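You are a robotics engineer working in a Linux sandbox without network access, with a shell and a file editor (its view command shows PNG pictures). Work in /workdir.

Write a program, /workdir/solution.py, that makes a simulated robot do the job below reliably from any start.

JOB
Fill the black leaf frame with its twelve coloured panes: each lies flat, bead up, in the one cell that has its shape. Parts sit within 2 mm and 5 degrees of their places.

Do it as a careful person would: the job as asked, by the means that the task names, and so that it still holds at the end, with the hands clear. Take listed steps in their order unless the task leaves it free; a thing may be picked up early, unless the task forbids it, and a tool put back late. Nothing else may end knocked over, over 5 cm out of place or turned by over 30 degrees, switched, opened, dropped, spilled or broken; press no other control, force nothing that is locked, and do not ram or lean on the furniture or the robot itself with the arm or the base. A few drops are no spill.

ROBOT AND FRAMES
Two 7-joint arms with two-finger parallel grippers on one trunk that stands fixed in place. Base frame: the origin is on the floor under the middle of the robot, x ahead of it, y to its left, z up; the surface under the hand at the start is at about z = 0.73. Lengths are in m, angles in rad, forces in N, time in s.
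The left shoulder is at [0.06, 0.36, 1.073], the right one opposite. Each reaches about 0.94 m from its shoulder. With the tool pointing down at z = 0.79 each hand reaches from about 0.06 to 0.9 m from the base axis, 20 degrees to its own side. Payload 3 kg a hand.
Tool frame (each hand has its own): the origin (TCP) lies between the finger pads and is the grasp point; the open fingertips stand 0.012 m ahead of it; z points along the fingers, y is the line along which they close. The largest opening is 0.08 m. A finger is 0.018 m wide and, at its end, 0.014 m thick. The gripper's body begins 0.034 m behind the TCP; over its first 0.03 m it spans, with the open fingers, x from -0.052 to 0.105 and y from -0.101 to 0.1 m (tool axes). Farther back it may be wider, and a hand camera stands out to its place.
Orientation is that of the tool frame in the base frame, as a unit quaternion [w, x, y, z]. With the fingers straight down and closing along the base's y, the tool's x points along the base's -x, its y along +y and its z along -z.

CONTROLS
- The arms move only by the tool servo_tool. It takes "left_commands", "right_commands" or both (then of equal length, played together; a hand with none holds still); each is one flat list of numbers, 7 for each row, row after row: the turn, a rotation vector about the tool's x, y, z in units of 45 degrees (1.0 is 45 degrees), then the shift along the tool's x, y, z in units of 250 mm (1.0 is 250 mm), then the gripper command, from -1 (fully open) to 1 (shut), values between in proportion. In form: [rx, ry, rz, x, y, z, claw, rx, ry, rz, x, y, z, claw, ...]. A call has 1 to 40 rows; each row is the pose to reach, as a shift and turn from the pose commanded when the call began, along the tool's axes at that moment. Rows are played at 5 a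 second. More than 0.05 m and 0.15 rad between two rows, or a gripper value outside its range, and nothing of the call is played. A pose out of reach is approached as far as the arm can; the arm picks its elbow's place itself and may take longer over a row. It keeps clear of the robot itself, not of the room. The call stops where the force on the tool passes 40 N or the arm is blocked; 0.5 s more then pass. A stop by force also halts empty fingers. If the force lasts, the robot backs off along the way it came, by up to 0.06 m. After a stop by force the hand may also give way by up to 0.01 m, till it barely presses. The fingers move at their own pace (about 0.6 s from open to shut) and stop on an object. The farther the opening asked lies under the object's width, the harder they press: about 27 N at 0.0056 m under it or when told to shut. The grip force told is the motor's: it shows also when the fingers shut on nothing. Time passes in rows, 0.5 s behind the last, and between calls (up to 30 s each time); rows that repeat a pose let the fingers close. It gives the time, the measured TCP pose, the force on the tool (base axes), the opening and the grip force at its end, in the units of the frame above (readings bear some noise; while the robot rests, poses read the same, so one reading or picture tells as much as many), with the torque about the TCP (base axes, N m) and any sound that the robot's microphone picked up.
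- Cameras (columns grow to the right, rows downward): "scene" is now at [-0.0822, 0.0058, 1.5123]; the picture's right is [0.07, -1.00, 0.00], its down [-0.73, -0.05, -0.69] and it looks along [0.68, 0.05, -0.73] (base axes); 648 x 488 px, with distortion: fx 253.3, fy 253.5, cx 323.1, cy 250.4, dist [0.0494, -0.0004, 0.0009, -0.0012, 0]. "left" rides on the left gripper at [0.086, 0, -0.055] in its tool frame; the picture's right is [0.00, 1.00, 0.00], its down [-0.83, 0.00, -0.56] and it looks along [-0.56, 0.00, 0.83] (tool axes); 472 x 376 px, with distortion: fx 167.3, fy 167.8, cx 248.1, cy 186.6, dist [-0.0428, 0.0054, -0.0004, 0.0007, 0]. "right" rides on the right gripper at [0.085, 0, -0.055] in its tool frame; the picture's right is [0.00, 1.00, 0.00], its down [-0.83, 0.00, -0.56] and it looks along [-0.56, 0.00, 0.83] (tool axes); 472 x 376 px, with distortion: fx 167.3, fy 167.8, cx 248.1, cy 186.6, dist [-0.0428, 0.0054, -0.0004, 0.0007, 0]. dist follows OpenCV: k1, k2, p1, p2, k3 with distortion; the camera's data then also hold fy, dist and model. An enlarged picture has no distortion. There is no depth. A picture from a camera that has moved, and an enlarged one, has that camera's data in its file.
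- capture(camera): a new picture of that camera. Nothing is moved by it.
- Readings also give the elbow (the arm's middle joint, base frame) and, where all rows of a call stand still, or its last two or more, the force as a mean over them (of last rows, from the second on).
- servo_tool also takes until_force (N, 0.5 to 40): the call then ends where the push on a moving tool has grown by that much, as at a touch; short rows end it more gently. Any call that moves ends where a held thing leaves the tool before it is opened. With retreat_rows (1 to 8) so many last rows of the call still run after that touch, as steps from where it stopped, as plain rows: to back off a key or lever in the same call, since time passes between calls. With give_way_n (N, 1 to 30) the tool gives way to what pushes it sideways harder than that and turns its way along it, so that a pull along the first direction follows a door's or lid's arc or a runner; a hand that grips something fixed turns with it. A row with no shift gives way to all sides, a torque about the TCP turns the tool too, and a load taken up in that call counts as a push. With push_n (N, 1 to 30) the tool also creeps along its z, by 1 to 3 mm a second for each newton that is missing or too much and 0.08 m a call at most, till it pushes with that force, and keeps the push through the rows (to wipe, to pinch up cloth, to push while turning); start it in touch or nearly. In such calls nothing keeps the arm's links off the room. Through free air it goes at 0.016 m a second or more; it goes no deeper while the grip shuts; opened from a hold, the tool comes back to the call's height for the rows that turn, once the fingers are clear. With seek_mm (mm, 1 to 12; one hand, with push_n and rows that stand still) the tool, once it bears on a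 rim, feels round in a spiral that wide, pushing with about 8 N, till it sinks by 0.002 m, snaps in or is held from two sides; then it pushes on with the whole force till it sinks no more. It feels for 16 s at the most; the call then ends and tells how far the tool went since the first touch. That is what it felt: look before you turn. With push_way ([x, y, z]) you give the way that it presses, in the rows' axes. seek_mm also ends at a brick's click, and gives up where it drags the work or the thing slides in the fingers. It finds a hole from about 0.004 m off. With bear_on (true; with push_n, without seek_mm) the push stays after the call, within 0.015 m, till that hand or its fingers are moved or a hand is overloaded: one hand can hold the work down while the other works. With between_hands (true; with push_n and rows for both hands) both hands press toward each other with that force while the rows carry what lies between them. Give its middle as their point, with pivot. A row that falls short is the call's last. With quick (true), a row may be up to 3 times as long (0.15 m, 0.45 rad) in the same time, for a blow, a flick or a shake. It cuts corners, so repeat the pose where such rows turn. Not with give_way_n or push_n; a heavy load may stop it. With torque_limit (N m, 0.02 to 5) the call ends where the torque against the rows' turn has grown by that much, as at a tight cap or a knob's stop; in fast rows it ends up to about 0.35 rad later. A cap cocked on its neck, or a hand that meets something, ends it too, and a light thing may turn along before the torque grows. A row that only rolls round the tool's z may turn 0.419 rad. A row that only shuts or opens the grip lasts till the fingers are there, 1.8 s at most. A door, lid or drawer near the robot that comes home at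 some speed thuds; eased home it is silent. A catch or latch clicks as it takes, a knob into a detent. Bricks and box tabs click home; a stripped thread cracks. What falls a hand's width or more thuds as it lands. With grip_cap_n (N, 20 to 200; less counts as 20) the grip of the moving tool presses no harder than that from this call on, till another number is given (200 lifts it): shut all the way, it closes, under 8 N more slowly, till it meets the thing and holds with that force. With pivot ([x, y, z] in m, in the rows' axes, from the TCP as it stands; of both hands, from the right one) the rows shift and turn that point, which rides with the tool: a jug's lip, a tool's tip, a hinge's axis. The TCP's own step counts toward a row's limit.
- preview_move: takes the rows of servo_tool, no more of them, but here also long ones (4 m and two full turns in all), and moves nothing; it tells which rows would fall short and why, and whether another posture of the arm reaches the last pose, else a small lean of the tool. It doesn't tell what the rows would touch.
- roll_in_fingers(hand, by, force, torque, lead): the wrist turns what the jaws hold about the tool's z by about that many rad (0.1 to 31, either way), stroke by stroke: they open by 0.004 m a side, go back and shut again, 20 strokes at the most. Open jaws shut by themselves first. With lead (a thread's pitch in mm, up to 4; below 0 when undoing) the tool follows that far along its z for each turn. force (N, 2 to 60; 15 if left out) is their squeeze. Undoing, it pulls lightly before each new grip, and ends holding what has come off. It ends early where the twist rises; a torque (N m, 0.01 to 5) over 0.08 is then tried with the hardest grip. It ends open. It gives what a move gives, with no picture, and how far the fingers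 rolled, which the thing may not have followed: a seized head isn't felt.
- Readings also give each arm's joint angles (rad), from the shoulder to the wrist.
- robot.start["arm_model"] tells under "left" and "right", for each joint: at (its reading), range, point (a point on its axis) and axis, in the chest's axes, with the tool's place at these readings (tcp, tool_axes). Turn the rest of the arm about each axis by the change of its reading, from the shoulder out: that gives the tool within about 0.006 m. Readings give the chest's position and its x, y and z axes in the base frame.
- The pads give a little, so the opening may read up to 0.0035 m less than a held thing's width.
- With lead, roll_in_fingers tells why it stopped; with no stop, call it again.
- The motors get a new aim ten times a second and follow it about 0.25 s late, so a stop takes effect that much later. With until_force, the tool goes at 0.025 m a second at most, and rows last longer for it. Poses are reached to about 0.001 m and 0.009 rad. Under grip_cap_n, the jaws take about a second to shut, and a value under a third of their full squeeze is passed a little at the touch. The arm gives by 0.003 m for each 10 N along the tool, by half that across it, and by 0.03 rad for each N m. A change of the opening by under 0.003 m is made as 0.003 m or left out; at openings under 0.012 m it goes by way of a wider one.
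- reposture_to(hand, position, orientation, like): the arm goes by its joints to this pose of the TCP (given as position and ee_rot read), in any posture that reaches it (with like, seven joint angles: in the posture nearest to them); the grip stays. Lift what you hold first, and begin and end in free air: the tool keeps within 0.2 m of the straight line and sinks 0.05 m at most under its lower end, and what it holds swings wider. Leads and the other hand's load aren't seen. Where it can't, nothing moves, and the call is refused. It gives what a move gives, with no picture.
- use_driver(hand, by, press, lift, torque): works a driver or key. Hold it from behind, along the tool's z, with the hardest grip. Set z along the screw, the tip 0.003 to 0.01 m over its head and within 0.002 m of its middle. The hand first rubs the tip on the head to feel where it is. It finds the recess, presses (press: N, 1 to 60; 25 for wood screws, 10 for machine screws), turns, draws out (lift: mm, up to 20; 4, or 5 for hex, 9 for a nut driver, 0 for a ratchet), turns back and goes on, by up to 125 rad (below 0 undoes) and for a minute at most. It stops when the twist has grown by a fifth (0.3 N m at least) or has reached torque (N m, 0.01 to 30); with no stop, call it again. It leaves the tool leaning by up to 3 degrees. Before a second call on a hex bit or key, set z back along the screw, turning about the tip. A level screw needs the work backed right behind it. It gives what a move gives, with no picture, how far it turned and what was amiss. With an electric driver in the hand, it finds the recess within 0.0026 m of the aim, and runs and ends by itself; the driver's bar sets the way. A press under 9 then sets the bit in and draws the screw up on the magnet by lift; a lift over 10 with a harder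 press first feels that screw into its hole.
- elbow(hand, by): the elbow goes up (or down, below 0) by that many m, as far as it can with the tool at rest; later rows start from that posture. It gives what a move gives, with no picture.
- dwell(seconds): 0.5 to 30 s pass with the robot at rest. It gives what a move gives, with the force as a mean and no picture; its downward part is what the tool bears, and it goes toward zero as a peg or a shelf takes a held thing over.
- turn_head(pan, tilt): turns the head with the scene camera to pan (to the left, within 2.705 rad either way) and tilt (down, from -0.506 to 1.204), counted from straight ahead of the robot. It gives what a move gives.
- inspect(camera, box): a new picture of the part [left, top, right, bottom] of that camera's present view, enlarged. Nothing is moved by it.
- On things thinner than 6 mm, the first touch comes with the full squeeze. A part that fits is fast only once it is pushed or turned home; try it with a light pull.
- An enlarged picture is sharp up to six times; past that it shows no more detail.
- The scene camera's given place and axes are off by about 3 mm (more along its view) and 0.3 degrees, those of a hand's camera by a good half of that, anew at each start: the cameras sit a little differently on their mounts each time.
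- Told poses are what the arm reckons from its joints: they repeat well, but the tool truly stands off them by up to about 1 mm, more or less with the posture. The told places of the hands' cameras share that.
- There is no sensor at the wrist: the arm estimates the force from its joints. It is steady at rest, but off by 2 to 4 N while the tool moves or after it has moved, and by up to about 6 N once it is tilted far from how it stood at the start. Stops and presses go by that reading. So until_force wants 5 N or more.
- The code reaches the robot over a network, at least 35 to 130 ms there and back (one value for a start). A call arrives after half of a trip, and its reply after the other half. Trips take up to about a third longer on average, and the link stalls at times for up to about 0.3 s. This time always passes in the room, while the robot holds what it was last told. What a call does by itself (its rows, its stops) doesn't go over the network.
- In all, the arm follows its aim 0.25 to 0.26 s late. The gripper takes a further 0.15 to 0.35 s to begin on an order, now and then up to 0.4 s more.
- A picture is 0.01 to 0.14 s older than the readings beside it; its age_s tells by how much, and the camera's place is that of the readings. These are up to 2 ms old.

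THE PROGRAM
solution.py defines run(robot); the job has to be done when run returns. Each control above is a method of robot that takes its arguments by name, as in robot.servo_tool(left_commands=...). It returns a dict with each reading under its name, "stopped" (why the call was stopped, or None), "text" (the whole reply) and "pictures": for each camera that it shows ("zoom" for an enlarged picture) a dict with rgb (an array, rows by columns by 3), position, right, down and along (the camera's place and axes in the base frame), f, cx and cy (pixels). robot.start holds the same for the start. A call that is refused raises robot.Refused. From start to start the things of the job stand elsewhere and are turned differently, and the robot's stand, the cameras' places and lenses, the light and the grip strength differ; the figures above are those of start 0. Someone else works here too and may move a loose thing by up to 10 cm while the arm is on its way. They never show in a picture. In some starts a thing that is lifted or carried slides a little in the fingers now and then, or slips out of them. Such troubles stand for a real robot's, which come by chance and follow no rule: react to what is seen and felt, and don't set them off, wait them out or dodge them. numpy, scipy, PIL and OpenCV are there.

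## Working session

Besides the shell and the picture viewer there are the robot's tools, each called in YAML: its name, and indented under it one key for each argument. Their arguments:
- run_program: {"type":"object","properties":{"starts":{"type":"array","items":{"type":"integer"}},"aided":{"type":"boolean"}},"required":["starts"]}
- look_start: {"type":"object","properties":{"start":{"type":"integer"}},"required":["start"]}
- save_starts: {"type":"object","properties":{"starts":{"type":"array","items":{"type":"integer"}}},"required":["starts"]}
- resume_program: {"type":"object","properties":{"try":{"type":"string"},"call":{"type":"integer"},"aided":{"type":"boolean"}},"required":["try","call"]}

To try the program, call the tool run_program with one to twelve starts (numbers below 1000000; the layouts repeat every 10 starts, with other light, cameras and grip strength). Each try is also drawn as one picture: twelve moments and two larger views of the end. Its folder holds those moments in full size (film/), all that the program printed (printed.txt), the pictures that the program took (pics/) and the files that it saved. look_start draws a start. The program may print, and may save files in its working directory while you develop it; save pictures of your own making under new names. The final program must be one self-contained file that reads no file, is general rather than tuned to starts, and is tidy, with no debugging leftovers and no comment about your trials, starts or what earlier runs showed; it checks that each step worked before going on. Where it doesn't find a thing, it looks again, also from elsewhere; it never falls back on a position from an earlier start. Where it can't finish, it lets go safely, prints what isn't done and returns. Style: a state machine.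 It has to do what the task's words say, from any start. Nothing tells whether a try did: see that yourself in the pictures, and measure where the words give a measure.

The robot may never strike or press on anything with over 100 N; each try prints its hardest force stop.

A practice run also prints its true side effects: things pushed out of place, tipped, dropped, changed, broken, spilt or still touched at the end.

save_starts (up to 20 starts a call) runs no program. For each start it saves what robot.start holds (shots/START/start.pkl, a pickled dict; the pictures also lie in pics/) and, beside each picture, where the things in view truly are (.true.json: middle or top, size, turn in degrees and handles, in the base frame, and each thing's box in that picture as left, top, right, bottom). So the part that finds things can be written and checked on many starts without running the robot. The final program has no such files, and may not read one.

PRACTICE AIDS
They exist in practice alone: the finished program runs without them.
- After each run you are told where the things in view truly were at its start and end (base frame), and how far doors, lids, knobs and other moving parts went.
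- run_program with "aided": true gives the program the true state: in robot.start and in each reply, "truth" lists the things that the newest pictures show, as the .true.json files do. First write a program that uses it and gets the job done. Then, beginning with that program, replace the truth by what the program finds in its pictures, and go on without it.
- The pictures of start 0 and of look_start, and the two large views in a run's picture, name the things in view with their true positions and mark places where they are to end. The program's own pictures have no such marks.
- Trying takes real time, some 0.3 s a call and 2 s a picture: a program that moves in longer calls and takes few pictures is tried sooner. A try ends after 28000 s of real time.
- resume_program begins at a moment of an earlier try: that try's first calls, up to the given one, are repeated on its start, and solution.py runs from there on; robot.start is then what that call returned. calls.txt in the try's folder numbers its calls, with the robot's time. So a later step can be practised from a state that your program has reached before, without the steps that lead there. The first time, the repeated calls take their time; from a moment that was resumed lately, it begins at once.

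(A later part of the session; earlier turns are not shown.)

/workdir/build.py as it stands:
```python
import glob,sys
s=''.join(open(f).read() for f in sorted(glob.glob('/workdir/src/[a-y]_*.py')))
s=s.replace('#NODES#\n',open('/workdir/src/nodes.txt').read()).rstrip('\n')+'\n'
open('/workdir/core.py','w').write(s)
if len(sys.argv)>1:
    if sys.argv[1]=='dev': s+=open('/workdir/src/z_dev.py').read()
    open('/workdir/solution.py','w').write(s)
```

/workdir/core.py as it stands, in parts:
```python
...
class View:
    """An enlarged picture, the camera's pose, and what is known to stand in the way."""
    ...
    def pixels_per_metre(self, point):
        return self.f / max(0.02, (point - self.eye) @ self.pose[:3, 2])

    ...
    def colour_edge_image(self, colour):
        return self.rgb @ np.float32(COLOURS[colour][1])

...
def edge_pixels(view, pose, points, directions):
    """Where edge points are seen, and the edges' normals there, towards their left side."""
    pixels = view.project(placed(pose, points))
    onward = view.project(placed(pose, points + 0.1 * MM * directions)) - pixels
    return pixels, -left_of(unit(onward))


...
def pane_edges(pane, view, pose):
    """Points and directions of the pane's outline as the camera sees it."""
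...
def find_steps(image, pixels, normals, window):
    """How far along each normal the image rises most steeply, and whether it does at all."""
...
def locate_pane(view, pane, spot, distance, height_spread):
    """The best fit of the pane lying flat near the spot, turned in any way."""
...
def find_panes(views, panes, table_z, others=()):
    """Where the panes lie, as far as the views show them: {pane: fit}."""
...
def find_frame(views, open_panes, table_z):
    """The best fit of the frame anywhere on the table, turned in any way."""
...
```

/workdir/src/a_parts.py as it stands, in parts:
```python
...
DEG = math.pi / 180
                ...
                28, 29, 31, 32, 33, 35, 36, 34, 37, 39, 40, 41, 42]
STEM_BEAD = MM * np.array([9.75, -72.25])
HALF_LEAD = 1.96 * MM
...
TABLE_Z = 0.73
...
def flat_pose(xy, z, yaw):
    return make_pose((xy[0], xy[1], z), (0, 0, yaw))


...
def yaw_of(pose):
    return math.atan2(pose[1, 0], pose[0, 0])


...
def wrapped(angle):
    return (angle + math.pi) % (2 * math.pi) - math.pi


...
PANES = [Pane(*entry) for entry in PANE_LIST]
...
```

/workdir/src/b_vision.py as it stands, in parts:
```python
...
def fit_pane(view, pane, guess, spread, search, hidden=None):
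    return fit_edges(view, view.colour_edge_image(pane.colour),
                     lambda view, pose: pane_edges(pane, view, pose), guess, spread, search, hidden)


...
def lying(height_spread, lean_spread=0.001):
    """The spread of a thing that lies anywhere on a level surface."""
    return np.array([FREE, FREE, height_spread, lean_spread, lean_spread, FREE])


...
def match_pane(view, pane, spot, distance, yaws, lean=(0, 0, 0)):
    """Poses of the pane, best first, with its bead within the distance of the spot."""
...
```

```bash
cd /workdir && cat src/b_vision.py && cat src/nodes.txt && cat lib0.py
```

```text
# ---------------------------------------------------------------------------------- vision
Fit = namedtuple("Fit", "pose share count covariance")
FREE = 1.0


def camera_pose(picture):
    pose = make_pose(picture["position"])
    axes = np.array([picture["right"], picture["down"], picture["along"]]).T
    pose[:3, :3] = Rotation.from_matrix(axes).as_matrix()
    return pose


def sample(image, pixels):
    pixels = pixels.astype(np.float32)
    return cv2.remap(image, pixels[..., 0], pixels[..., 1], cv2.INTER_LINEAR,
                     borderMode=cv2.BORDER_REPLICATE)


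class View:
    """An enlarged picture, the camera's pose, and what is known to stand in the way."""

    def __init__(self, picture, mount=np.eye(4)):
        self.told = camera_pose(picture)
        self.pose = self.told @ mount
        self.f, self.centre = picture["f"], np.array([picture["cx"], picture["cy"]])
        rgb = cv2.GaussianBlur(picture["rgb"].astype(np.float32), (0, 0), 0.8)
        self.rgb = rgb * self._white_balance(rgb)
        self.grey = self.rgb.mean(2)
        self.hidden = np.ones(self.grey.shape, np.uint8)
        self.hidden[4:-4, 4:-4] = 0

    @staticmethod
    def _white_balance(rgb):
        high, low = rgb.max(2), rgb.min(2)
        plain = (high - low < 0.2 * high) & (low > 60) & (high < 240)
        if plain.mean() < 0.03:
            return np.float32(1)
        grey = np.median(rgb[plain], axis=0)
        return grey.mean() / grey

    @property
    def eye(self):
        return self.pose[:3, 3]

    def project(self, points):
        seen = (np.asarray(points) - self.eye) @ self.pose[:3, :3]
        return self.centre + self.f * seen[..., :2] / np.maximum(seen[..., 2:], 0.002)

    def pixels_per_metre(self, point):
        return self.f / max(0.02, (point - self.eye) @ self.pose[:3, 2])

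    def mask(self, pose, faces=(), solids=()):
        """The pixels covered by flat faces and convex solids that stand at the pose."""
        mask = np.zeros_like(self.hidden)
        shapes = [self.project(placed(pose, face)) for face in faces]
        shapes += [cv2.convexHull(np.float32(self.project(placed(pose, solid)))) for solid in solids]
        for shape in shapes:
            cv2.fillPoly(mask, [np.int32(np.clip(shape, -2e4, 2e4) * 16)], 1, shift=4)
        return mask

    def colour_edge_image(self, colour):
        return self.rgb @ np.float32(COLOURS[colour][1])

    def tint(self, colour):
        """How strongly each pixel has the colour, whatever the light on it."""
        hue = cv2.cvtColor(self.rgb, cv2.COLOR_RGB2HSV)[..., 0]
        off = (hue - COLOURS[colour][0] + 180) % 360 - 180
        saturation = np.ptp(self.rgb, axis=2) / (self.rgb.max(2) + 15)
        width = 28 if colour == "green" else 16
        return np.float32(np.clip(saturation - 0.08, 0, 0.55) / 0.55 * np.exp(-(off / width) ** 4))

    def from_above(self, image, middle, half_size, pixel, z):
        """The image laid onto a level plane: columns along x, rows along y."""
        xs, ys = (middle[i] + pixel * np.arange(-n, n + 1)
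                  for i, n in enumerate(np.int32(np.broadcast_to(half_size, 2) / pixel)))
        grid = np.stack([*np.meshgrid(xs, ys), np.full((len(ys), len(xs)), z)], -1)
        pixels = self.project(grid)
        return sample(image * (self.hidden == 0), pixels), grid


def edge_pixels(view, pose, points, directions):
    """Where edge points are seen, and the edges' normals there, towards their left side."""
    pixels = view.project(placed(pose, points))
    onward = view.project(placed(pose, points + 0.1 * MM * directions)) - pixels
    return pixels, -left_of(unit(onward))


def covers(mask, pixels):
    columns = np.clip(np.round(pixels[:, 0]), 0, mask.shape[1] - 1).astype(int)
    rows = np.clip(np.round(pixels[:, 1]), 0, mask.shape[0] - 1).astype(int)
    return mask[rows, columns] > 0


def pane_edges(pane, view, pose):
    """Points and directions of the pane's outline as the camera sees it."""
    points, directions = pane.rim
    eye = placed(np.linalg.inv(pose), view.eye)
    facing = ((points - eye[:2]) * left_of(directions)).sum(1) / np.linalg.norm(eye)
    clean = (facing < 0.02) | (facing > 0.17)
    points = at_height(points, np.where(facing > 0.02, 0, THICKNESS))[clean]
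    directions = at_height(directions, 0)[clean]
    ring = cv2.convexHull(np.float32(view.project(placed(pose, BEAD))), clockwise=True,
                          returnPoints=False)[:, 0]
    bead_points, bead_directions = along_sides(BEAD[ring], 0.6 * MM, 0.5 * MM)
    points, directions = np.r_[points, bead_points], np.r_[directions, bead_directions]
    pixels, normals = edge_pixels(view, pose, points, directions)
    outermost = ~covers(view.mask(pose, pane.faces, [BEAD]), pixels - 2.5 * normals)
    return points[outermost], directions[outermost]


def frame_edges(open_panes, view, pose):
    """Points and directions of the black frame's edges against open cells and the mat."""
    eye = placed(np.linalg.inv(pose), view.eye)
    points, directions = (np.concatenate(part) for part in zip(BORDER_RIM, *(p.cell_rim for p in open_panes)))
    facing = ((eye[:2] - points) * left_of(directions)).sum(1) > 0
    on_border = np.arange(len(points)) < len(BORDER_RIM[0])
    points, directions = at_height(points, np.where(facing, 0, CELL_DEPTH)), at_height(directions, 0)
    pixels, normals = edge_pixels(view, pose, points, directions)
    floor, opening = (view.mask(pose, [at_height(pane.cell, z) for pane in open_panes])
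                      for z in (0, CELL_DEPTH))
    bright = pixels + 2.5 * normals
    seen = np.where(on_border, ~facing & ~covers(view.mask(pose, BORDER_FACES), bright),
                    covers(floor & opening, bright))
    return points[seen], directions[seen]


def find_steps(image, pixels, normals, window):
    """How far along each normal the image rises most steeply, and whether it does at all."""
    offsets = np.arange(-window - 1.5, window + 1.51, 0.5)
    profiles = sample(image, pixels[:, None] + offsets[:, None] * normals[:, None])
    slopes = (profiles[:, 4:] - profiles[:, :-4]) / 2
    offsets = offsets[2:-2]
    peaks = (slopes[:, 1:-1] >= slopes[:, :-2]) & (slopes[:, 1:-1] > slopes[:, 2:])
    merit = peaks * slopes[:, 1:-1] * (1 - 0.5 * (offsets[1:-1] / (window + 1)) ** 2)
    rows, best = np.arange(len(pixels)), merit.argmax(1) + 1
    before, peak, after = (slopes[rows, best + i] for i in (-1, 0, 1))
    fraction = 0.5 * (before - after) / np.minimum(before - 2 * peak + after, -1e-6)
    return offsets[best] + 0.5 * np.clip(fraction, -1, 1), merit.max(1) > 2.0


def fit_edges(view, image, edges, guess, spread, search, hidden=None):
    """Moves the guessed pose until the model's edges lie on those of the image.

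    spread: how far the guess may be off along and about each of its axes; search: how far
    from the model's edges the first round looks. The share of edge points that agree in the
    end tells how good the fit is."""
    hidden = cv2.dilate(view.hidden if hidden is None else view.hidden | hidden, np.ones((5, 5)))
    prior = np.diag(1 / np.square(spread))
    windows = [max(2.0, search * view.pixels_per_metre(guess[:3, 3]))]
    while windows[-1] > 2.0:
        windows.append(max(2.0, 0.62 * windows[-1]))
    pose = guess
    for window in windows[:1] + windows + [2.0]:
        points, directions = edges(view, pose)
        pixels, normals = edge_pixels(view, pose, points, directions)
        seen = ~covers(hidden, pixels)
        if seen.sum() < 20:
            return Fit(guess, 0.0, 0, np.linalg.inv(prior))
        points, pixels, normals = points[seen], pixels[seen], normals[seen]
        offsets, found = find_steps(image, pixels, normals, window)
        goals = (pixels * normals).sum(1) + offsets
        noise = 0.12 * window * math.sqrt(len(points) / 25)
        for _ in range(3):
            camera = np.linalg.inv(view.pose) @ pose
            rays = placed(camera, points)
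            misses = goals - (view.project(placed(pose, points)) * normals).sum(1)
            pull = np.c_[normals, -(normals * rays[:, :2]).sum(1) / rays[:, 2]] * view.f / rays[:, 2:]
            pull = pull @ camera[:3, :3]
            slopes = np.c_[pull, np.cross(points, pull)]
            weights = found / (1 + (misses / (0.3 * window)) ** 2) ** 1.5 / noise ** 2
            information = slopes.T @ (slopes * weights[:, None]) + prior
            gradient = slopes.T @ (weights * misses) - prior @ step_between(guess, pose)
            pose = nudged(pose, np.linalg.solve(information, gradient))
    agreement = found * np.clip(1.25 - np.abs(misses), 0, 1)
    return Fit(pose, float(agreement.mean()), int(agreement.sum()), np.linalg.inv(information))


def fit_pane(view, pane, guess, spread, search, hidden=None):
    return fit_edges(view, view.colour_edge_image(pane.colour),
                     lambda view, pose: pane_edges(pane, view, pose), guess, spread, search, hidden)


def fit_frame(view, open_panes, guess, spread, search, hidden=None):
    return fit_edges(view, view.grey, lambda view, pose: frame_edges(open_panes, view, pose),
                     guess, spread, search, hidden)


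def lying(height_spread, lean_spread=0.001):
    """The spread of a thing that lies anywhere on a level surface."""
    return np.array([FREE, FREE, height_spread, lean_spread, lean_spread, FREE])


def best_match(image, shape, field):
    """Where the image correlates best with the shape, within the shape's field."""
    weights = np.float32(field / field.sum())
    kernel = weights * (shape - (weights * shape).sum())
    mean, square, product = (cv2.matchTemplate(picture, np.float32(window), cv2.TM_CCORR)
                             for picture, window in ((image, weights), (image * image, weights), (image, kernel)))
    variance = np.maximum(square - mean * mean, 0) + 0.002
    scores = product / np.sqrt(variance * (kernel * shape).sum())
    _, score, _, (column, row) = cv2.minMaxLoc(scores)
    return score, row + shape.shape[0] // 2, column + shape.shape[1] // 2


def drawn(shapes, half_pixels, pixel):
    mask = np.zeros((2 * half_pixels + 1,) * 2, np.uint8)
    for shape in shapes:
        cv2.fillPoly(mask, [np.int32(16 * (shape / pixel + half_pixels))], 1, shift=4)
    return mask


def match_pane(view, pane, spot, distance, yaws, lean=(0, 0, 0)):
    """Poses of the pane, best first, with its bead within the distance of the spot."""
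    pixel = 1.0 * MM
    half = int((max(pane.radius, 35 * MM) + 14 * MM) / pixel)
    image, grid = view.from_above(view.tint(pane.colour), spot, half * pixel + distance, pixel, spot[2])
    eye = view.eye - spot
    matches = []
    for yaw in yaws:
        turned = make_pose(turn=lean) @ make_pose(turn=(0, 0, yaw))
        shadows = [eye[:2] + (points[:, :2] - eye[:2]) * eye[2] / (eye[2] - points[:, 2:])
                   for points in (placed(turned, face) for face in pane.faces + [BEAD])]
        shadows[-1] = cv2.convexHull(np.float32(shadows[-1]))
        shape = drawn(shadows, half, pixel)
        score, row, column = best_match(image, shape, cv2.dilate(shape, np.ones((9, 9))))
        matches.append((score, shifted(turned, grid[row, column])))
    return sorted(matches, key=lambda match: -match[0])


def locate_pane(view, pane, spot, distance, height_spread):
    """The best fit of the pane lying flat near the spot, turned in any way."""
    matches = match_pane(view, pane, spot, distance, np.arange(0, 360, 8) * DEG)
    if not pane.is_round:
        matches = [match for match in matches[:3] if match[0] > matches[0][0] - 0.08]
    if matches[0][0] < 0.5:
        return Fit(matches[0][1], 0.0, 0, None)
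    fits = [fit_pane(view, pane, pose, lying(height_spread), 3 * MM) for _, pose in matches]
    return max(fits, key=lambda fit: fit.share)


def find_panes(views, panes, table_z, others=()):
    """Where the panes lie, as far as the views show them: {pane: fit}."""
    candidates = []
    middle, half = (np.mean(WORK_X), 0.05), np.array([0.37, 0.55])
    for view in views:
        for colour in sorted({pane.colour for pane in panes}):
            tint, grid = view.from_above(view.tint(colour), middle, half, 2 * MM, table_z)
            blobs = cv2.GaussianBlur(tint, (0, 0), 5) - cv2.GaussianBlur(tint, (0, 0), 15)
            for _ in range(8):
                _, strength, _, (column, row) = cv2.minMaxLoc(blobs)
                if strength < 0.1:
                    break
                cv2.circle(blobs, (column, row), 14, 0, -1)
                candidates += [(pane, locate_pane(view, pane, grid[row, column], 35 * MM, 1 * MM))
                               for pane in panes if pane.colour == colour]
    found, taken = {}, [pose[:2, 3] for pose in others]
    for pane, fit in sorted(candidates, key=lambda candidate: -candidate[1].share):
        bead = fit.pose[:2, 3]
        is_free = all(np.linalg.norm(bead - other) > 18 * MM for other in taken)
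        if fit.share > 0.55 and fit.count > 60 and pane not in found and is_free:
            found[pane] = fit
            taken.append(bead)
    return found


def find_frame(views, open_panes, table_z):
    """The best fit of the frame anywhere on the table, turned in any way."""
    pixel, half, z = 2 * MM, 78, table_z + CELL_FLOOR
    fits = []
    for view in views:
        light, grid = view.from_above(view.rgb.max(2), (np.mean(WORK_X), 0.05), np.array([0.47, 0.6]),
                                      pixel / 2, z + CELL_DEPTH)
        around = cv2.morphologyEx(light, cv2.MORPH_CLOSE, np.ones((13, 13)))
        leads = cv2.GaussianBlur((around - light) / (around + 20), (0, 0), 1.2)[::2, ::2]
        matches = []
        for yaw in np.arange(0, 360, 4) * DEG:
            nodes = placed(make_pose(turn=(0, 0, yaw)), at_height(NODES, 0))[:, :2] / pixel + half
            shape = np.zeros((2 * half + 1,) * 2, np.uint8)
            cv2.polylines(shape, [np.int32(16 * nodes[entry[2]]) for entry in PANE_LIST], True, 1, 2, shift=4)
            score, row, column = best_match(leads, shape, cv2.dilate(shape, np.ones((11, 11))))
            matches.append((score, flat_pose(grid[2 * row, 2 * column], z, yaw)))
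        guess = max(matches, key=lambda match: match[0])[1]
        fits.append(fit_frame(view, open_panes, guess, lying(1 * MM), 4 * MM))
    return max(fits, key=lambda fit: fit.count)

    (26.59, -4.69), (14.31, -22.90), (28.60, -45.77), (66.86, -43.50), (70.74, -27.84),
    (93.53, -16.49), (26.08, 6.99), (77.58, 6.85), (64.63, 17.32), (20.38, 17.71), (92.74, 44.15),
    (94.45, 82.10), (11.41, 24.47), (64.84, 76.43), (55.25, 89.54), (31.08, 66.65), (-0.47, 27.00),
    (36.93, 115.79), (16.76, 114.53), (-2.52, 144.59), (-11.84, 24.27), (-32.79, 114.01),
    (-36.92, 75.70), (-20.68, 17.36), (-55.72, 77.72), (-89.29, 74.92), (-26.20, 6.53),
    (-80.26, 47.48), (-91.20, 35.47), (-69.06, 17.22), (-26.20, -6.53), (-72.11, 7.67),
    (-68.90, -4.76), (-83.72, -20.87), (-14.31, -22.90), (-59.24, -38.81), (-30.90, -49.44),
    (-8.79, -25.53), (8.79, -25.53), (-5.96, -55.55), (4.53, -86.14), (23.56, -81.96),
    (12.67, -54.61),
import numpy as np, pickle, math, time
from scipy.spatial.transform import Rotation as Rot
def qR(q): return Rot.from_quat([q[1],q[2],q[3],q[0]]).as_matrix()
DOWN=np.diag([-1.,1,-1])
def down(yaw=0,pitch=0): return Rot.from_euler('z',yaw).as_matrix()@Rot.from_euler('y',pitch).as_matrix()@DOWN
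class Arm:
    def __init__(s,robot,name):
        s.r=robot;s.n=name;s.p=np.array(robot.start[name+'_position']);s.R=qR(robot.start[name+'_ee_rot']);s.g=-1
    def go(s,p,R,g=None,step=0.03,ang=0.12,hold=1,**kw):
        p=np.array(p,float)
        if g is None:g=s.g
        d=s.R.T@(p-s.p);rv=Rot.from_matrix(s.R.T@R).as_rotvec()
        n=max(1,int(np.ceil(max(np.linalg.norm(d)/step,np.linalg.norm(rv)/ang))))
        rows=[]
        for i in list(range(1,n+1))+[n]*hold:
            rows+=list(rv*i/n/(np.pi/4))+list(d*i/n/0.25)+[g]
        o=s.r.servo_tool(**{s.n+'_commands':[float(x) for x in rows]},**kw)
        s.p=p;s.R=R;s.g=g
        m=np.array(o[s.n+'_position']);mR=qR(o[s.n+'_ee_rot'])
        print(s.n,'t',o['time'],'go',p.round(4),'err',((m-p)*1000).round(1),'rot',Rot.from_matrix(mR@R.T).as_rotvec().round(4),o['stopped'],o[s.n+'_force'],o[s.n+'_width'],list(o.get('pictures',{}).keys()))
        return o
import cv2
SH={'left':np.array([0.06,0.36,1.073]),'right':np.array([0.06,-0.36,1.073])}
def reach(n,p,R):
    z=R[:,2]; f=np.array(p)-0.207*z; v=f-SH[n]; a=v@z; r=np.linalg.norm(v-a*z)
    return np.hypot(a,r-0.088)
def rawproj(robot,n,p,R,P):
    c=robot.start['pictures'][n]; R0=qR(robot.start[n+'_ee_rot']); p0=np.array(robot.start[n+'_position'])
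    C=np.array([c['right'],c['down'],c['along']]).T
    Cw=R@R0.T@C; pw=p+R@R0.T@(c['position']-p0)
    X=(np.array(P)-pw)@Cw
    K=np.array([[c['f'],0,c['cx']],[0,c['fy'],c['cy']],[0,0,1]])
    return cv2.projectPoints(X,np.zeros(3),np.zeros(3),K,np.array(c['dist'],float))[0][:,0]
LOG=[]
def zoom(robot,A,P,tag,o):
    uv=rawproj(robot,A.n,A.p,A.R,P); lo=np.maximum(uv.min(0),0);hi=np.minimum(uv.max(0),[471,375])
    z=robot.inspect(camera=A.n,box=[int(lo[0]),int(lo[1]),int(hi[0])+1,int(hi[1])+1])
    pic=z['pictures']['zoom']; LOG.append(dict(tag=tag,arm=A.n,pic=dict(pic),p=o[A.n+'_position'],q=o[A.n+'_ee_rot']))
    return pic
def ring(c,r,z=0.735): return [[c[0]+r*np.cos(a),c[1]+r*np.sin(a),z] for a in np.arange(0,6.28,0.5)]
def goy(A,p,yaw,tilt=0,**kw):
    y0=getattr(A,'yaw',0.0); t0=getattr(A,'tilt',0.0); p0=A.p.copy()
    n=max(1,int(np.ceil(abs(yaw-y0)/2.0)))
    for i in range(1,n+1):
        o=A.go(p0+(np.array(p)-p0)*i/n,down(y0+(yaw-y0)*i/n,t0+(tilt-t0)*i/n),**kw)
    A.yaw=yaw;A.tilt=tilt
    return o
```

```bash
cd /workdir && cat solution.py && ls runs && ls shots/0 shots/0/pics && cat shots/0/pics/*scene.true.json | head -c 1500; cat geo_util.py mont.py
```

```text
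import numpy as np, pickle, math, time
from scipy.spatial.transform import Rotation as Rot
def qR(q): return Rot.from_quat([q[1],q[2],q[3],q[0]]).as_matrix()
DOWN=np.diag([-1.,1,-1])
def down(yaw=0,pitch=0): return Rot.from_euler('z',yaw).as_matrix()@Rot.from_euler('y',pitch).as_matrix()@DOWN
class Arm:
    def __init__(s,robot,name):
        s.r=robot;s.n=name;s.p=np.array(robot.start[name+'_position']);s.R=qR(robot.start[name+'_ee_rot']);s.g=-1
    def go(s,p,R,g=None,step=0.03,ang=0.12,hold=1,**kw):
        p=np.array(p,float)
        if g is None:g=s.g
        d=s.R.T@(p-s.p);rv=Rot.from_matrix(s.R.T@R).as_rotvec()
        n=max(1,int(np.ceil(max(np.linalg.norm(d)/step,np.linalg.norm(rv)/ang))))
        rows=[]
        for i in list(range(1,n+1))+[n]*hold:
            rows+=list(rv*i/n/(np.pi/4))+list(d*i/n/0.25)+[g]
        o=s.r.servo_tool(**{s.n+'_commands':[float(x) for x in rows]},**kw)
        s.p=p;s.R=R;s.g=g
        m=np.array(o[s.n+'_position']);mR=qR(o[s.n+'_ee_rot'])
        print(s.n,'t',o['time'],'go',p.round(4),'err',((m-p)*1000).round(1),'rot',Rot.from_matrix(mR@R.T).as_rotvec().round(4),o['stopped'],o[s.n+'_force'],o[s.n+'_width'],list(o.get('pictures',{}).keys()))
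        return o
import cv2
SH={'left':np.array([0.06,0.36,1.073]),'right':np.array([0.06,-0.36,1.073])}
def reach(n,p,R):
    z=R[:,2]; f=np.array(p)-0.207*z; v=f-SH[n]; a=v@z; r=np.linalg.norm(v-a*z)
    return np.hypot(a,r-0.088)
def rawproj(robot,n,p,R,P):
    c=robot.start['pictures'][n]; R0=qR(robot.start[n+'_ee_rot']); p0=np.array(robot.start[n+'_position'])
    C=np.array([c['right'],c['down'],c['along']]).T
    Cw=R@R0.T@C; pw=p+R@R0.T@(c['position']-p0)
    X=(np.array(P)-pw)@Cw
    K=np.array([[c['f'],0,c['cx']],[0,c['fy'],c['cy']],[0,0,1]])
    return cv2.projectPoints(X,np.zeros(3),np.zeros(3),K,np.array(c['dist'],float))[0][:,0]
LOG=[]
def zoom(robot,A,P,tag,o):
    uv=rawproj(robot,A.n,A.p,A.R,P); lo=np.maximum(uv.min(0),0);hi=np.minimum(uv.max(0),[471,375])
    z=robot.inspect(camera=A.n,box=[int(lo[0]),int(lo[1]),int(hi[0])+1,int(hi[1])+1])
    pic=z['pictures']['zoom']; LOG.append(dict(tag=tag,arm=A.n,pic=dict(pic),p=o[A.n+'_position'],q=o[A.n+'_ee_rot']))
    return pic
def ring(c,r,z=0.735): return [[c[0]+r*np.cos(a),c[1]+r*np.sin(a),z] for a in np.arange(0,6.28,0.5)]
def goy(A,p,yaw,tilt=0,**kw):
    y0=getattr(A,'yaw',0.0); t0=getattr(A,'tilt',0.0); p0=A.p.copy()
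    n=max(1,int(np.ceil(abs(yaw-y0)/2.0)))
    for i in range(1,n+1):
        o=A.go(p0+(np.array(p)-p0)*i/n,down(y0+(yaw-y0)*i/n,t0+(tilt-t0)*i/n),**kw)
    A.yaw=yaw;A.tilt=tilt
    return o
def sproj(robot,P):
    c=robot.start['pictures']['scene'];X=(np.array(P)-c['position'])@np.array([c['right'],c['down'],c['along']]).T
    K=np.array([[c['f'],0,c['cx']],[0,c['fy'],c['cy']],[0,0,1]])
    return cv2.projectPoints(X,np.zeros(3),np.zeros(3),K,np.array(c['dist'],float))[0][:,0]
def run(robot):
    L=Arm(robot,'left');Rr=Arm(robot,'right')
    goy(L,[0.36,0.56,1.02],0);o=goy(Rr,[0.36,-0.52,1.02],0)
    for y0,y1 in((-0.45,0.12),(-0.02,0.55)):
        uv=sproj(robot,[[x,y,0.73] for x in(0.36,1.0) for y in(y0,y1)]);lo=uv.min(0);hi=uv.max(0)
        z=robot.inspect(camera='scene',box=[int(lo[0]),int(lo[1]),int(hi[0]),int(hi[1])]);LOG.append(dict(tag='scene',pic=dict(z['pictures']['zoom'])))
    if abs(robot.start['left_position'][0]-0.559)<0.0005:
        P=np.array([0.745,0.03,0.78]);yaw=-1.2
        def st(d,dy=0,pic=True):
            o=goy(L,P+np.array(d)/1000,yaw+dy,hold=1)
            if pic: zoom(robot,L,ring([0.72,0.03],0.06),'fine',o);LOG[-1]['cmd']=(L.p.copy(),L.R.copy())
        st([0,0,20],0,False);st([0,0,0])
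        for k in (1,2,3,4,5,4,3,2,1,0): st([0.2*k,0,0])
        for k in (1,2,3,2,1,0): st([0,0,0],0.002*k)
        for k in (0,1,2,3,4,0):
            st([0.2*k,0,3],0.002*k,False);st([0.2*k,0,0],0.002*k)
        for k in (-2,-4,-6): st([0,0,k])
        for k in (0,1,2,3):
            st([0,0.2*k,0],0.002*k+0.02,False);st([0,0.2*k,-6],0.002*k)
    pickle.dump(LOG,open('geo.pkl','wb'))
002_start0
003_start2
004_start2
005_start0
006_start0
006_start11
006_start16
006_start19
006_start3
006_start4
006_start5
006_start7
006_start8
shots/0:
pics
start.pkl

shots/0/pics:
000_left.json
000_left.png
000_left.true.json
000_right.json
000_right.png
000_right.true.json
000_scene.json
000_scene.png
000_scene.true.json
{"time_s": 0.0, "things": [{"name": "leaf pane", "centre": [0.533, -0.236, 0.739], "size": [0.064, 0.036, 0.019], "yaw": -11.0, "tilt": 0, "foot_top_z": [0.73, 0.749], "box": [392, 270, 401, 285]}, {"name": "leaf pane", "centre": [0.715, 0.188, 0.739], "size": [0.058, 0.027, 0.019], "yaw": -173.0, "tilt": 0, "foot_top_z": [0.73, 0.749], "box": [293, 234, 299, 244]}, {"name": "leaf pane", "centre": [0.701, -0.254, 0.739], "size": [0.068, 0.065, 0.019], "yaw": 141.0, "tilt": 0, "foot_top_z": [0.73, 0.749], "box": [392, 239, 400, 255]}, {"name": "leaf pane", "centre": [0.872, 0.282, 0.739], "size": [0.067, 0.064, 0.019], "yaw": 135.0, "tilt": 0, "foot_top_z": [0.73, 0.749], "box": [278, 211, 286, 222]}, {"name": "leaf pane", "centre": [0.841, -0.162, 0.739], "size": [0.034, 0.105, 0.019], "yaw": -102.0, "tilt": 0, "foot_top_z": [0.73, 0.749], "box": [368, 217, 378, 232]}, {"name": "leaf pane", "centre": [0.682, 0.254, 0.739], "size": [0.032, 0.11, 0.019], "yaw": 85.0, "tilt": 0, "foot_top_z": [0.73, 0.749], "box": [273, 234, 284, 253]}, {"name": "leaf pane", "centre": [0.695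, -0.175, 0.739], "size": [0.065, 0.055, 0.019], "yaw": 38.0, "tilt": 0, "foot_top_z": [0.73, 0.749], "box": [372, 240, 380, 254]}, {"name": "leaf pane", "centre": [0.845, 0.191, 0.739], "size": [0.063, 0.055, 0.019], "yaw": 32.0, "tilt": 0, "foot_top_z": [0.73, 0.749], "box": [296, 215, 304, 226]}, {"name": "leaf pane", "centre": [0.528, 0.147, 0.739], "size": [0.045, 0.029, 0.019], "yaw": 112.0, "tilt": 0, import pickle,numpy as np,cv2
from PIL import Image, ImageDraw
def axes(p):
    C=np.array([p['right'],p['down'],p['along']]).T; U,S,V=np.linalg.svd(C); return U@V
def proj(p,P):
    X=(np.asarray(P)-p['position'])@axes(p); return np.stack([p['cx']+p['f']*X[...,0]/X[...,2],p['cy']+p['f']*X[...,1]/X[...,2]],-1)
def rect(p,c,yaw,half,res,z):
    # local x to the right, local y up
    n=int(2*half/res); g=(np.arange(n)-n/2+0.5)*res; U,V=np.meshgrid(g,-g)
    P=np.stack([c[0]+U*np.cos(yaw)-V*np.sin(yaw),c[1]+U*np.sin(yaw)+V*np.cos(yaw),np.full_like(U,z)],-1)
    uv=proj(p,P).astype(np.float32)
    return cv2.remap(p['rgb'],uv[...,0],uv[...,1],cv2.INTER_CUBIC)
def mont(ims,nc,out,sc=1):
    h,w=ims[0][1].shape[:2];w=int(w*sc);h=int(h*sc);W=Image.new('RGB',(w*nc,h*((len(ims)+nc-1)//nc)))
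    for k,(t,i) in enumerate(ims):
        i=Image.fromarray(i).resize((w,h),Image.LANCZOS);ImageDraw.Draw(i).text((2,2),t,fill=(0,0,255));W.paste(i,((k%nc)*w,(k//nc)*h))
    W.save(out)
import sys
from PIL import Image, ImageDraw
out=sys.argv[1]; nc=int(sys.argv[2]); sc=float(sys.argv[3]); fs=sys.argv[4:]
ims=[Image.open(f).convert('RGB') for f in fs]
ims=[i.resize((int(i.width*sc),int(i.height*sc)),Image.LANCZOS) for i in ims]
w=max(i.width for i in ims);h=max(i.height for i in ims)
W=Image.new('RGB',(w*nc,h*((len(ims)+nc-1)//nc)))
for k,i in enumerate(ims):
    ImageDraw.Draw(i).text((2,2),'/'.join(fs[k].split('/')[-1:]),fill=(0,0,255))
    W.paste(i,((k%nc)*w,(k//nc)*h))
W.save(out)
```

View /workdir/start0/pics/000_scene.png

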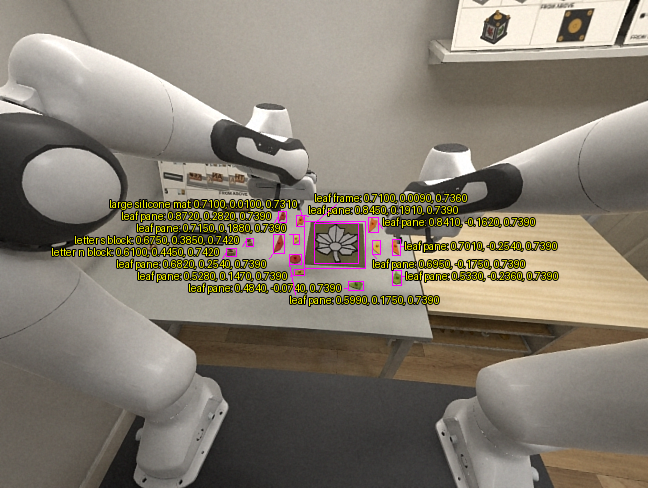

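```bash
cd /workdir && sed -i 's/np.array(\[9.75, -72.25\])/np.array([9.65, -72.27])/' src/a_parts.py && python build.py && cat > t_survey.py <<'EOF'
import pickle,json,glob,sys,time
from core import *
def truth(n):
    T=json.load(open(f'shots/{n}/pics/000_scene.true.json'))['things']
    return [t for t in T if t['name']=='leaf pane'],[t for t in T if t['name']=='leaf frame']
for n in map(int,sys.argv[1:]):
    L=pickle.load(open(f'runs/006_start{n}/geo.pkl','rb'))
    V=[View(l['pic']) for l in L if l['tag']=='scene']
    t0=time.time();F=find_frame(V,PANES,TABLE_Z);t1=time.time()
    P=find_panes(V,PANES,TABLE_Z);t2=time.time()
    TP,TF=truth(n)
    print(n,'frame',F.pose[:3,3].round(4),round(yaw_of(F.pose)/DEG,1),round(F.share,2),F.count,TF[0]['centre'],'t',round(t1-t0,1),round(t2-t1,1),len(TP))
    for k,p in enumerate(PANES):
        if p not in P: print('  ',k,'missing');continue
        f=P[p];c=f.pose[:2,3]
        d=[np.hypot(*(np.array(t['centre'][:2])-c)) for t in TP];j=int(np.argmin(d))
        print('  ',k,j,round(d[j]*1000),'yaw',round(wrapped(yaw_of(f.pose)-TP[j]['yaw']*DEG)/DEG),'sh',round(f.share,2),f.count)
EOF
python t_survey.py 0 3
```

```text
0 frame [0.6732 0.0079 0.7355] -90.2 0.92 2105 [0.71, 0.009, 0.736] t 3.9 53.1 12
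   0 0 9 yaw -1 sh 0.75 180
   1 1 8 yaw 0 sh 0.74 168
   2 2 12 yaw 0 sh 0.72 231
   3 3 14 yaw 0 sh 0.73 234
   4 4 7 yaw 0 sh 0.8 243
   5 5 7 yaw -1 sh 0.71 269
   6 6 10 yaw 0 sh 0.73 214
   7 7 11 yaw 1 sh 0.93 113
   8 8 7 yaw 0 sh 0.56 99
   9 9 8 yaw 1 sh 0.73 135
   10 10 5 yaw 28 sh 0.65 116
   11 11 10 yaw 1 sh 0.62 121
3 frame [0.6251 0.0569 0.7362] -90.1 0.83 1898 [0.66, 0.058, 0.736] t 4.1 53.5 12
   0 0 7 yaw -1 sh 0.69 167
   1 1 5 yaw -1 sh 0.91 121
   2 2 6 yaw 0 sh 0.75 244
   3 3 7 yaw 1 sh 0.92 169
   4 4 3 yaw -1 sh 0.94 130
   5 5 3 yaw 0 sh 0.95 354
   6 6 4 yaw 0 sh 0.92 254
   7 7 11 yaw 0 sh 0.78 234
   8 8 6 yaw 1 sh 0.56 108
   9 9 8 yaw 1 sh 0.67 153
   10 10 3 yaw 24 sh 0.7 135
   11 11 16 yaw 3 sh 0.59 136
```

```bash
cd /workdir && cat > viz.py <<'EOF'
from core import *
from PIL import Image, ImageDraw
def overlay(view,pane,pose,size=240,edges=None,img=None,margin=12):
    pts,dirs=(edges or (lambda v,p:pane_edges(pane,v,p)))(view,pose)
    px,nr=edge_pixels(view,pose,pts,dirs)
    lo=np.maximum(px.min(0)-margin,0);hi=np.minimum(px.max(0)+margin,view.grey.shape[::-1]);c=(lo+hi)/2;h=(hi-lo).max()/2;s=size/(2*h)
    M=np.array([[s,0,size/2-s*c[0]],[0,s,size/2-s*c[1]]])
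    rgb=np.clip(view.rgb,0,255)*(1-0.4*(view.hidden>0))[...,None]
    im=cv2.warpAffine(rgb.astype(np.uint8),M,(size,size),flags=cv2.INTER_CUBIC)
    image=view.colour_edge_image(pane.colour) if img is None else img
    off,found=find_steps(image,px,nr,2.0)
    for p,o,f in list(zip(px,off,found))[::2]:
        q=(M[:,:2]@p+M[:,2])
        cv2.circle(im,(int(q[0]*16),int(q[1]*16)),8,(0,0,255) if f and abs(o)<0.75 else (255,0,255),-1,shift=4)
    return im
def mont(ims,nc,out):
    h,w=ims[0][1].shape[:2];W=Image.new('RGB',(w*nc,h*((len(ims)+nc-1)//nc)))
    for k,(t,i) in enumerate(ims):
        i=Image.fromarray(i);ImageDraw.Draw(i).text((2,2),t,fill=(0,255,255));W.paste(i,((k%nc)*w,(k//nc)*h))
    W.save(out)
EOF
cat > t1.py <<'EOF'
import pickle,json,cProfile,pstats
from viz import *
n=3
L=pickle.load(open(f'runs/006_start{n}/geo.pkl','rb'))
V=[View(l['pic']) for l in L if l['tag']=='scene']
T=[t for t in json.load(open(f'shots/{n}/pics/000_scene.true.json'))['things'] if t['name']=='leaf pane']
ims=[]
pr=cProfile.Profile();pr.enable()
for k,(p,t) in enumerate(zip(PANES,T)):
    v=V[int(t['centre'][1]>0.05)]
    f=locate_pane(v,p,np.array([*t['centre'][:2],.73]),0.035,0.001)
    ims.append((f'{k} {f.share:.2f}',overlay(v,p,f.pose)))
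pr.disable();pstats.Stats(pr).sort_stats('tottime').print_stats(8)
mont(ims,4,'m.png')
print(V[0].f,V[0].pixels_per_metre(np.array([.7,0,.73])))
EOF
python t1.py | tail -22
```

```text
         499491 function calls in 7.075 seconds

   Ordered by: internal time
   List reduced from 173 to 8 due to restriction <8>

   ncalls  tottime  percall  cumtime  percall filename:lineno(function)
     1620    3.352    0.002    3.352    0.002 {matchTemplate}
    10458    0.708    0.000    0.708    0.000 {method 'reduce' of 'numpy.ufunc' objects}
       12    0.402    0.034    1.056    0.088 /workdir/core.py:265(tint)
      540    0.234    0.000    3.707    0.007 /workdir/core.py:394(best_match)
     2340    0.142    0.000    0.186    0.000 /workdir/core.py:73(make_pose)
       12    0.125    0.010    5.355    0.446 /workdir/core.py:413(match_pane)
       12    0.120    0.010    0.274    0.023 /workdir/viz.py:3(overlay)
     5304    0.111    0.000    0.115    0.000 /workdir/core.py:246(project)


925.5 839.5785416782109
```

View /workdir/m.png

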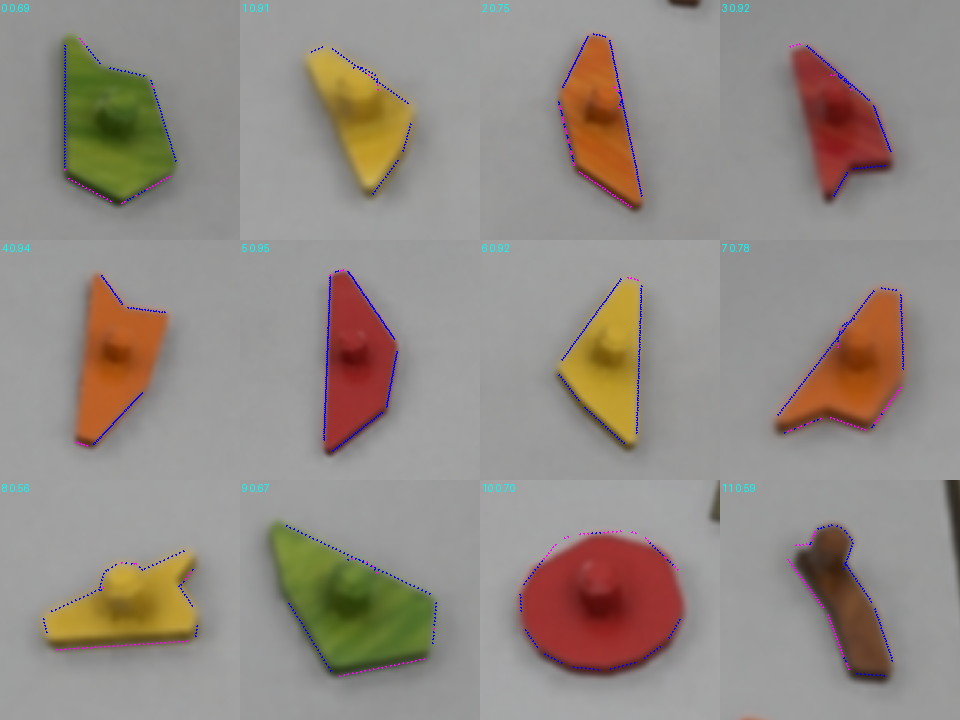

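```bash
cd /workdir && cat > t2.py <<'EOF'
import pickle,json
from viz import *
L,T=pickle.load(open('runs/004_start2/geo.pkl','rb'))
print([l['tag'] for l in L])
L5=pickle.load(open('runs/005_start0/geo.pkl','rb'))
print(type(L5),len(L5))
L5=L5[0] if isinstance(L5,tuple) else L5
print([(l['tag'],l['arm'],l['p'],l['q']) for l in L5])
mont([(l['tag'],cv2.resize(l['pic']['rgb'],(354,282))) for l in L5],4,'m.png')
EOF
python t2.py
```

```text
['frame', 'frame', 'frame', 'frame', 'frame', 'frame', 'frame', 'frame', 'frame', 'frame', 'frame', 'frame', 'frame', 'frame', 'frame', 'frame', 'frame', 'frame', 'frame', 'frame', 'pane0', 'bead0', 'pane0', 'bead0', 'pane0', 'bead0', 'pane1', 'bead1', 'pane1', 'bead1', 'pane1', 'bead1', 'pane2', 'pane2', 'pane2', 'pane3', 'pane3', 'pane3', 'pane4', 'pane4', 'pane4', 'pane5', 'pane5', 'pane5', 'pane6', 'pane6', 'pane6', 'pane7', 'pane7', 'pane7', 'pane8', 'pane8', 'pane8', 'pane9', 'pane9', 'pane9', 'pane10', 'bead10', 'pane10', 'bead10', 'pane10', 'bead10', 'pane11', 'pane11', 'pane11']
<class 'tuple'> 2
[('hover', 'left', [0.6819, 0.2574, 0.7793], [0.0, -0.519, 0.855, 0.001]), ('shut', 'left', [0.6818, 0.2577, 0.7488], [0.0, -0.519, 0.855, 0.001]), ('lift', 'left', [0.6817, 0.2571, 0.7788], [-0.001, -0.519, 0.855, 0.0]), ('lift', 'left', [0.6817, 0.2571, 0.7788], [-0.001, -0.519, 0.855, 0.0]), ('open', 'left', [0.6813, 0.2571, 0.7488], [0.0, -0.519, 0.855, 0.0])]
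```

View /workdir/m.png

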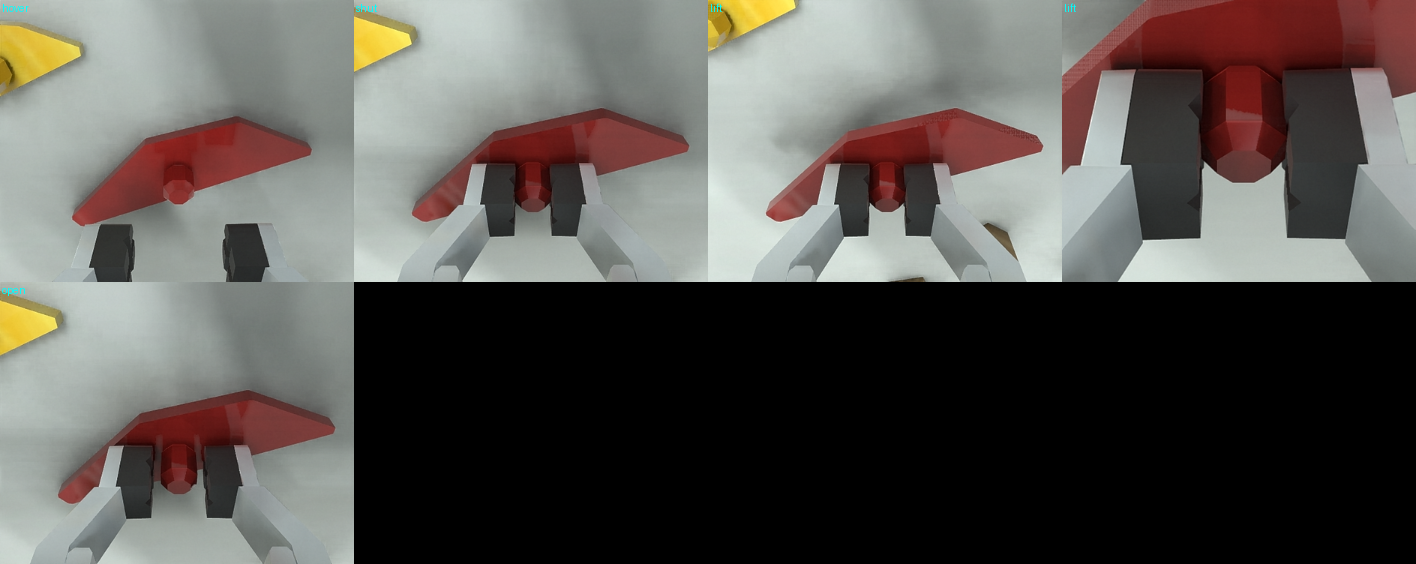

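```bash
cd /workdir && cat > t3.py <<'EOF'
import pickle,json,time
from viz import *
L,T=pickle.load(open('runs/004_start2/geo.pkl','rb'))
T=[t for t in T if t['name']=='leaf pane']
ims=[]
for l in L:
    if not l['tag'].startswith('pane'): continue
    k=int(l['tag'][4:]);v=View(l['pic']);t=T[k]
    g=flat_pose(t['centre'],.73,t['yaw']*DEG)
    m=match_pane(v,PANES[k],g[:3,3],0.03,[t['yaw']*DEG])[0]
    f=fit_pane(v,PANES[k],m[1],lying(0.004,0.005),0.004)
    print(k,l['arm'],round(m[0],2),(f.pose[:3,3]*1000).round(1),round(yaw_of(f.pose)/DEG,2),t['yaw'],round(f.share,2),f.count,(np.sqrt(np.diag(f.covariance))*1000).round(2))
    ims.append((f'{k} {f.share:.2f}',overlay(v,PANES[k],f.pose,size=200)))
mont(ims,6,'m.png')
EOF
python t3.py
```

```text
0 right 0.84 [ 532.5 -201.4  722.4] 0.81 1.0 0.76 182 [0.09 0.09 0.14 2.45 2.57 1.87]
0 right 0.85 [ 526.7 -209.   730.7] 1.15 1.0 0.92 223 [0.03 0.07 0.08 1.88 2.19 2.01]
0 right 0.79 [ 530.2 -208.3  731.3] 1.19 1.0 0.88 213 [0.04 0.02 0.11 4.36 4.68 0.93]
1 left 0.89 [685.4 244.9 729.5] 159.89 160.0 0.93 192 [0.07 0.05 0.09 2.27 1.94 1.52]
1 left 0.89 [690.9 240.2 720.5] 159.9 160.0 0.82 145 [0.09 0.08 0.13 3.32 3.39 1.79]
1 left 0.76 [691.8 244.1 731.2] 159.81 160.0 0.79 158 [0.03 0.03 0.13 4.74 4.77 0.85]
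2 right 0.77 [ 654.3 -196.9  731.7] 144.28 144.0 0.88 267 [0.05 0.04 0.13 4.65 4.9  0.78]
2 right 0.91 [ 651.  -197.2  730.6] 144.12 144.0 0.96 297 [0.06 0.11 0.12 3.03 2.26 2.31]
2 right 0.92 [ 654.4 -189.   723. ] 144.1 144.0 0.73 230 [0.05 0.21 0.26 4.7  4.04 2.47]
3 left 0.93 [900.2 235.2 728. ] 155.47 155.0 0.99 163 [0.11 0.03 0.23 3.17 4.71 1.13]
3 left 0.71 [894.4 240.8 729.3] 154.91 155.0 0.72 219 [0.18 0.09 0.15 2.77 2.91 3.48]
3 left 0.86 [892.3 236.3 729.4] 154.88 155.0 0.96 156 [0.25 0.15 0.22 2.53 2.04 0.99]
4 right 0.92 [ 777.4 -116.1  730.1] -86.63 -86.0 0.96 326 [0.09 0.07 0.13 3.75 2.51 2.96]
4 right 0.93 [ 777.7 -117.4  730.7] -86.52 -86.0 0.97 362 [0.09 0.06 0.1  2.59 2.25 2.35]
4 right 0.78 [ 780.9 -116.5  731.5] -86.47 -86.0 0.92 345 [0.03 0.05 0.13 3.5  4.79 0.64]
5 left 0.87 [646.  330.4 729.4] 68.45 68.0 0.93 270 [0.11 0.07 0.15 2.34 3.1  2.02]
5 left 0.86 [649.5 330.  724.4] 68.62 68.0 0.82 307 [0.11 0.12 0.23 3.97 4.43 1.7 ]
5 left 0.75 [652.4 330.5 731. ] 68.48 68.0 0.89 332 [0.03 0.08 0.13 4.52 4.79 0.78]
6 right 0.76 [ 644.2 -118.6  731.8] 37.95 38.0 0.85 233 [0.04 0.03 0.13 4.87 4.37 0.81]
6 right 0.94 [ 641.3 -119.   730.7] 37.77 38.0 0.96 268 [0.09 0.07 0.1  2.48 2.84 2.65]
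6 right 0.94 [ 646.4 -106.9  718.7] 37.72 38.0 0.8 225 [0.19 0.11 0.24 3.2  4.74 3.2 ]
7 left 0.71 [791.  251.8 731.7] 54.85 55.0 0.88 242 [0.03 0.03 0.12 4.67 4.8  0.76]
7 left 0.9 [794.8 249.4 720.5] 58.87 55.0 0.22 59 [0.1  0.29 0.28 4.5  4.06 4.43]
7 left 0.93 [784.6 252.2 729.5] 54.87 55.0 0.99 273 [0.08 0.06 0.1  3.23 2.36 0.64]
8 left 0.88 [479.3 231.3 729.8] 116.6 116.0 0.88 161 [0.03 0.07 0.08 2.15 2.13 1.75]
8 left 0.88 [486.2 225.6 720.5] 118.2 116.0 0.84 44 [0.1  0.06 0.09 4.38 2.21 3.1 ]
8 left 0.93 [485.8 229.8 731.6] 116.52 116.0 0.95 169 [0.03 0.03 0.11 4.79 4.12 0.95]
9 right 0.87 [ 544.1 -117.1  724.8] -105.23 -105.0 0.77 169 [0.14 0.05 0.14 3.49 2.   1.22]
9 right 0.82 [ 540.4 -124.3  730.6] -104.76 -105.0 0.99 212 [0.08 0.01 0.08 2.8  1.78 0.91]
9 right 0.7 [ 543.8 -123.4  731.4] -104.63 -105.0 0.96 131 [0.05 0.04 0.19 4.53 4.92 1.49]
10 left 0.77 [455.1  99.6 731.5] 107.62 108.0 0.8 154 [0.02 0.02 0.08 4.59 4.55 3.77]
10 left 0.8 [453.4 105.3 729.5] 107.69 108.0 0.99 181 [0.06 0.02 0.07 1.56 1.5  3.  ]
10 left 0.86 [449.5 102.7 729.5] 107.73 108.0 1.0 168 [0.03 0.06 0.07 1.54 1.61 3.07]
11 right 0.8 [ 848.9 -179.2  733.4] 112.38 112.0 0.66 115 [0.04 0.07 0.12 4.79 3.46 1.48]
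11 right 0.75 [ 854.1 -168.5  722. ] 112.35 112.0 0.55 123 [0.17 0.25 0.24 4.75 3.63 2.5 ]
11 right 0.77 [ 849.1 -176.6  729.9] 112.68 112.0 0.62 117 [0.06 0.17 0.11 3.8  3.21 1.14]
```

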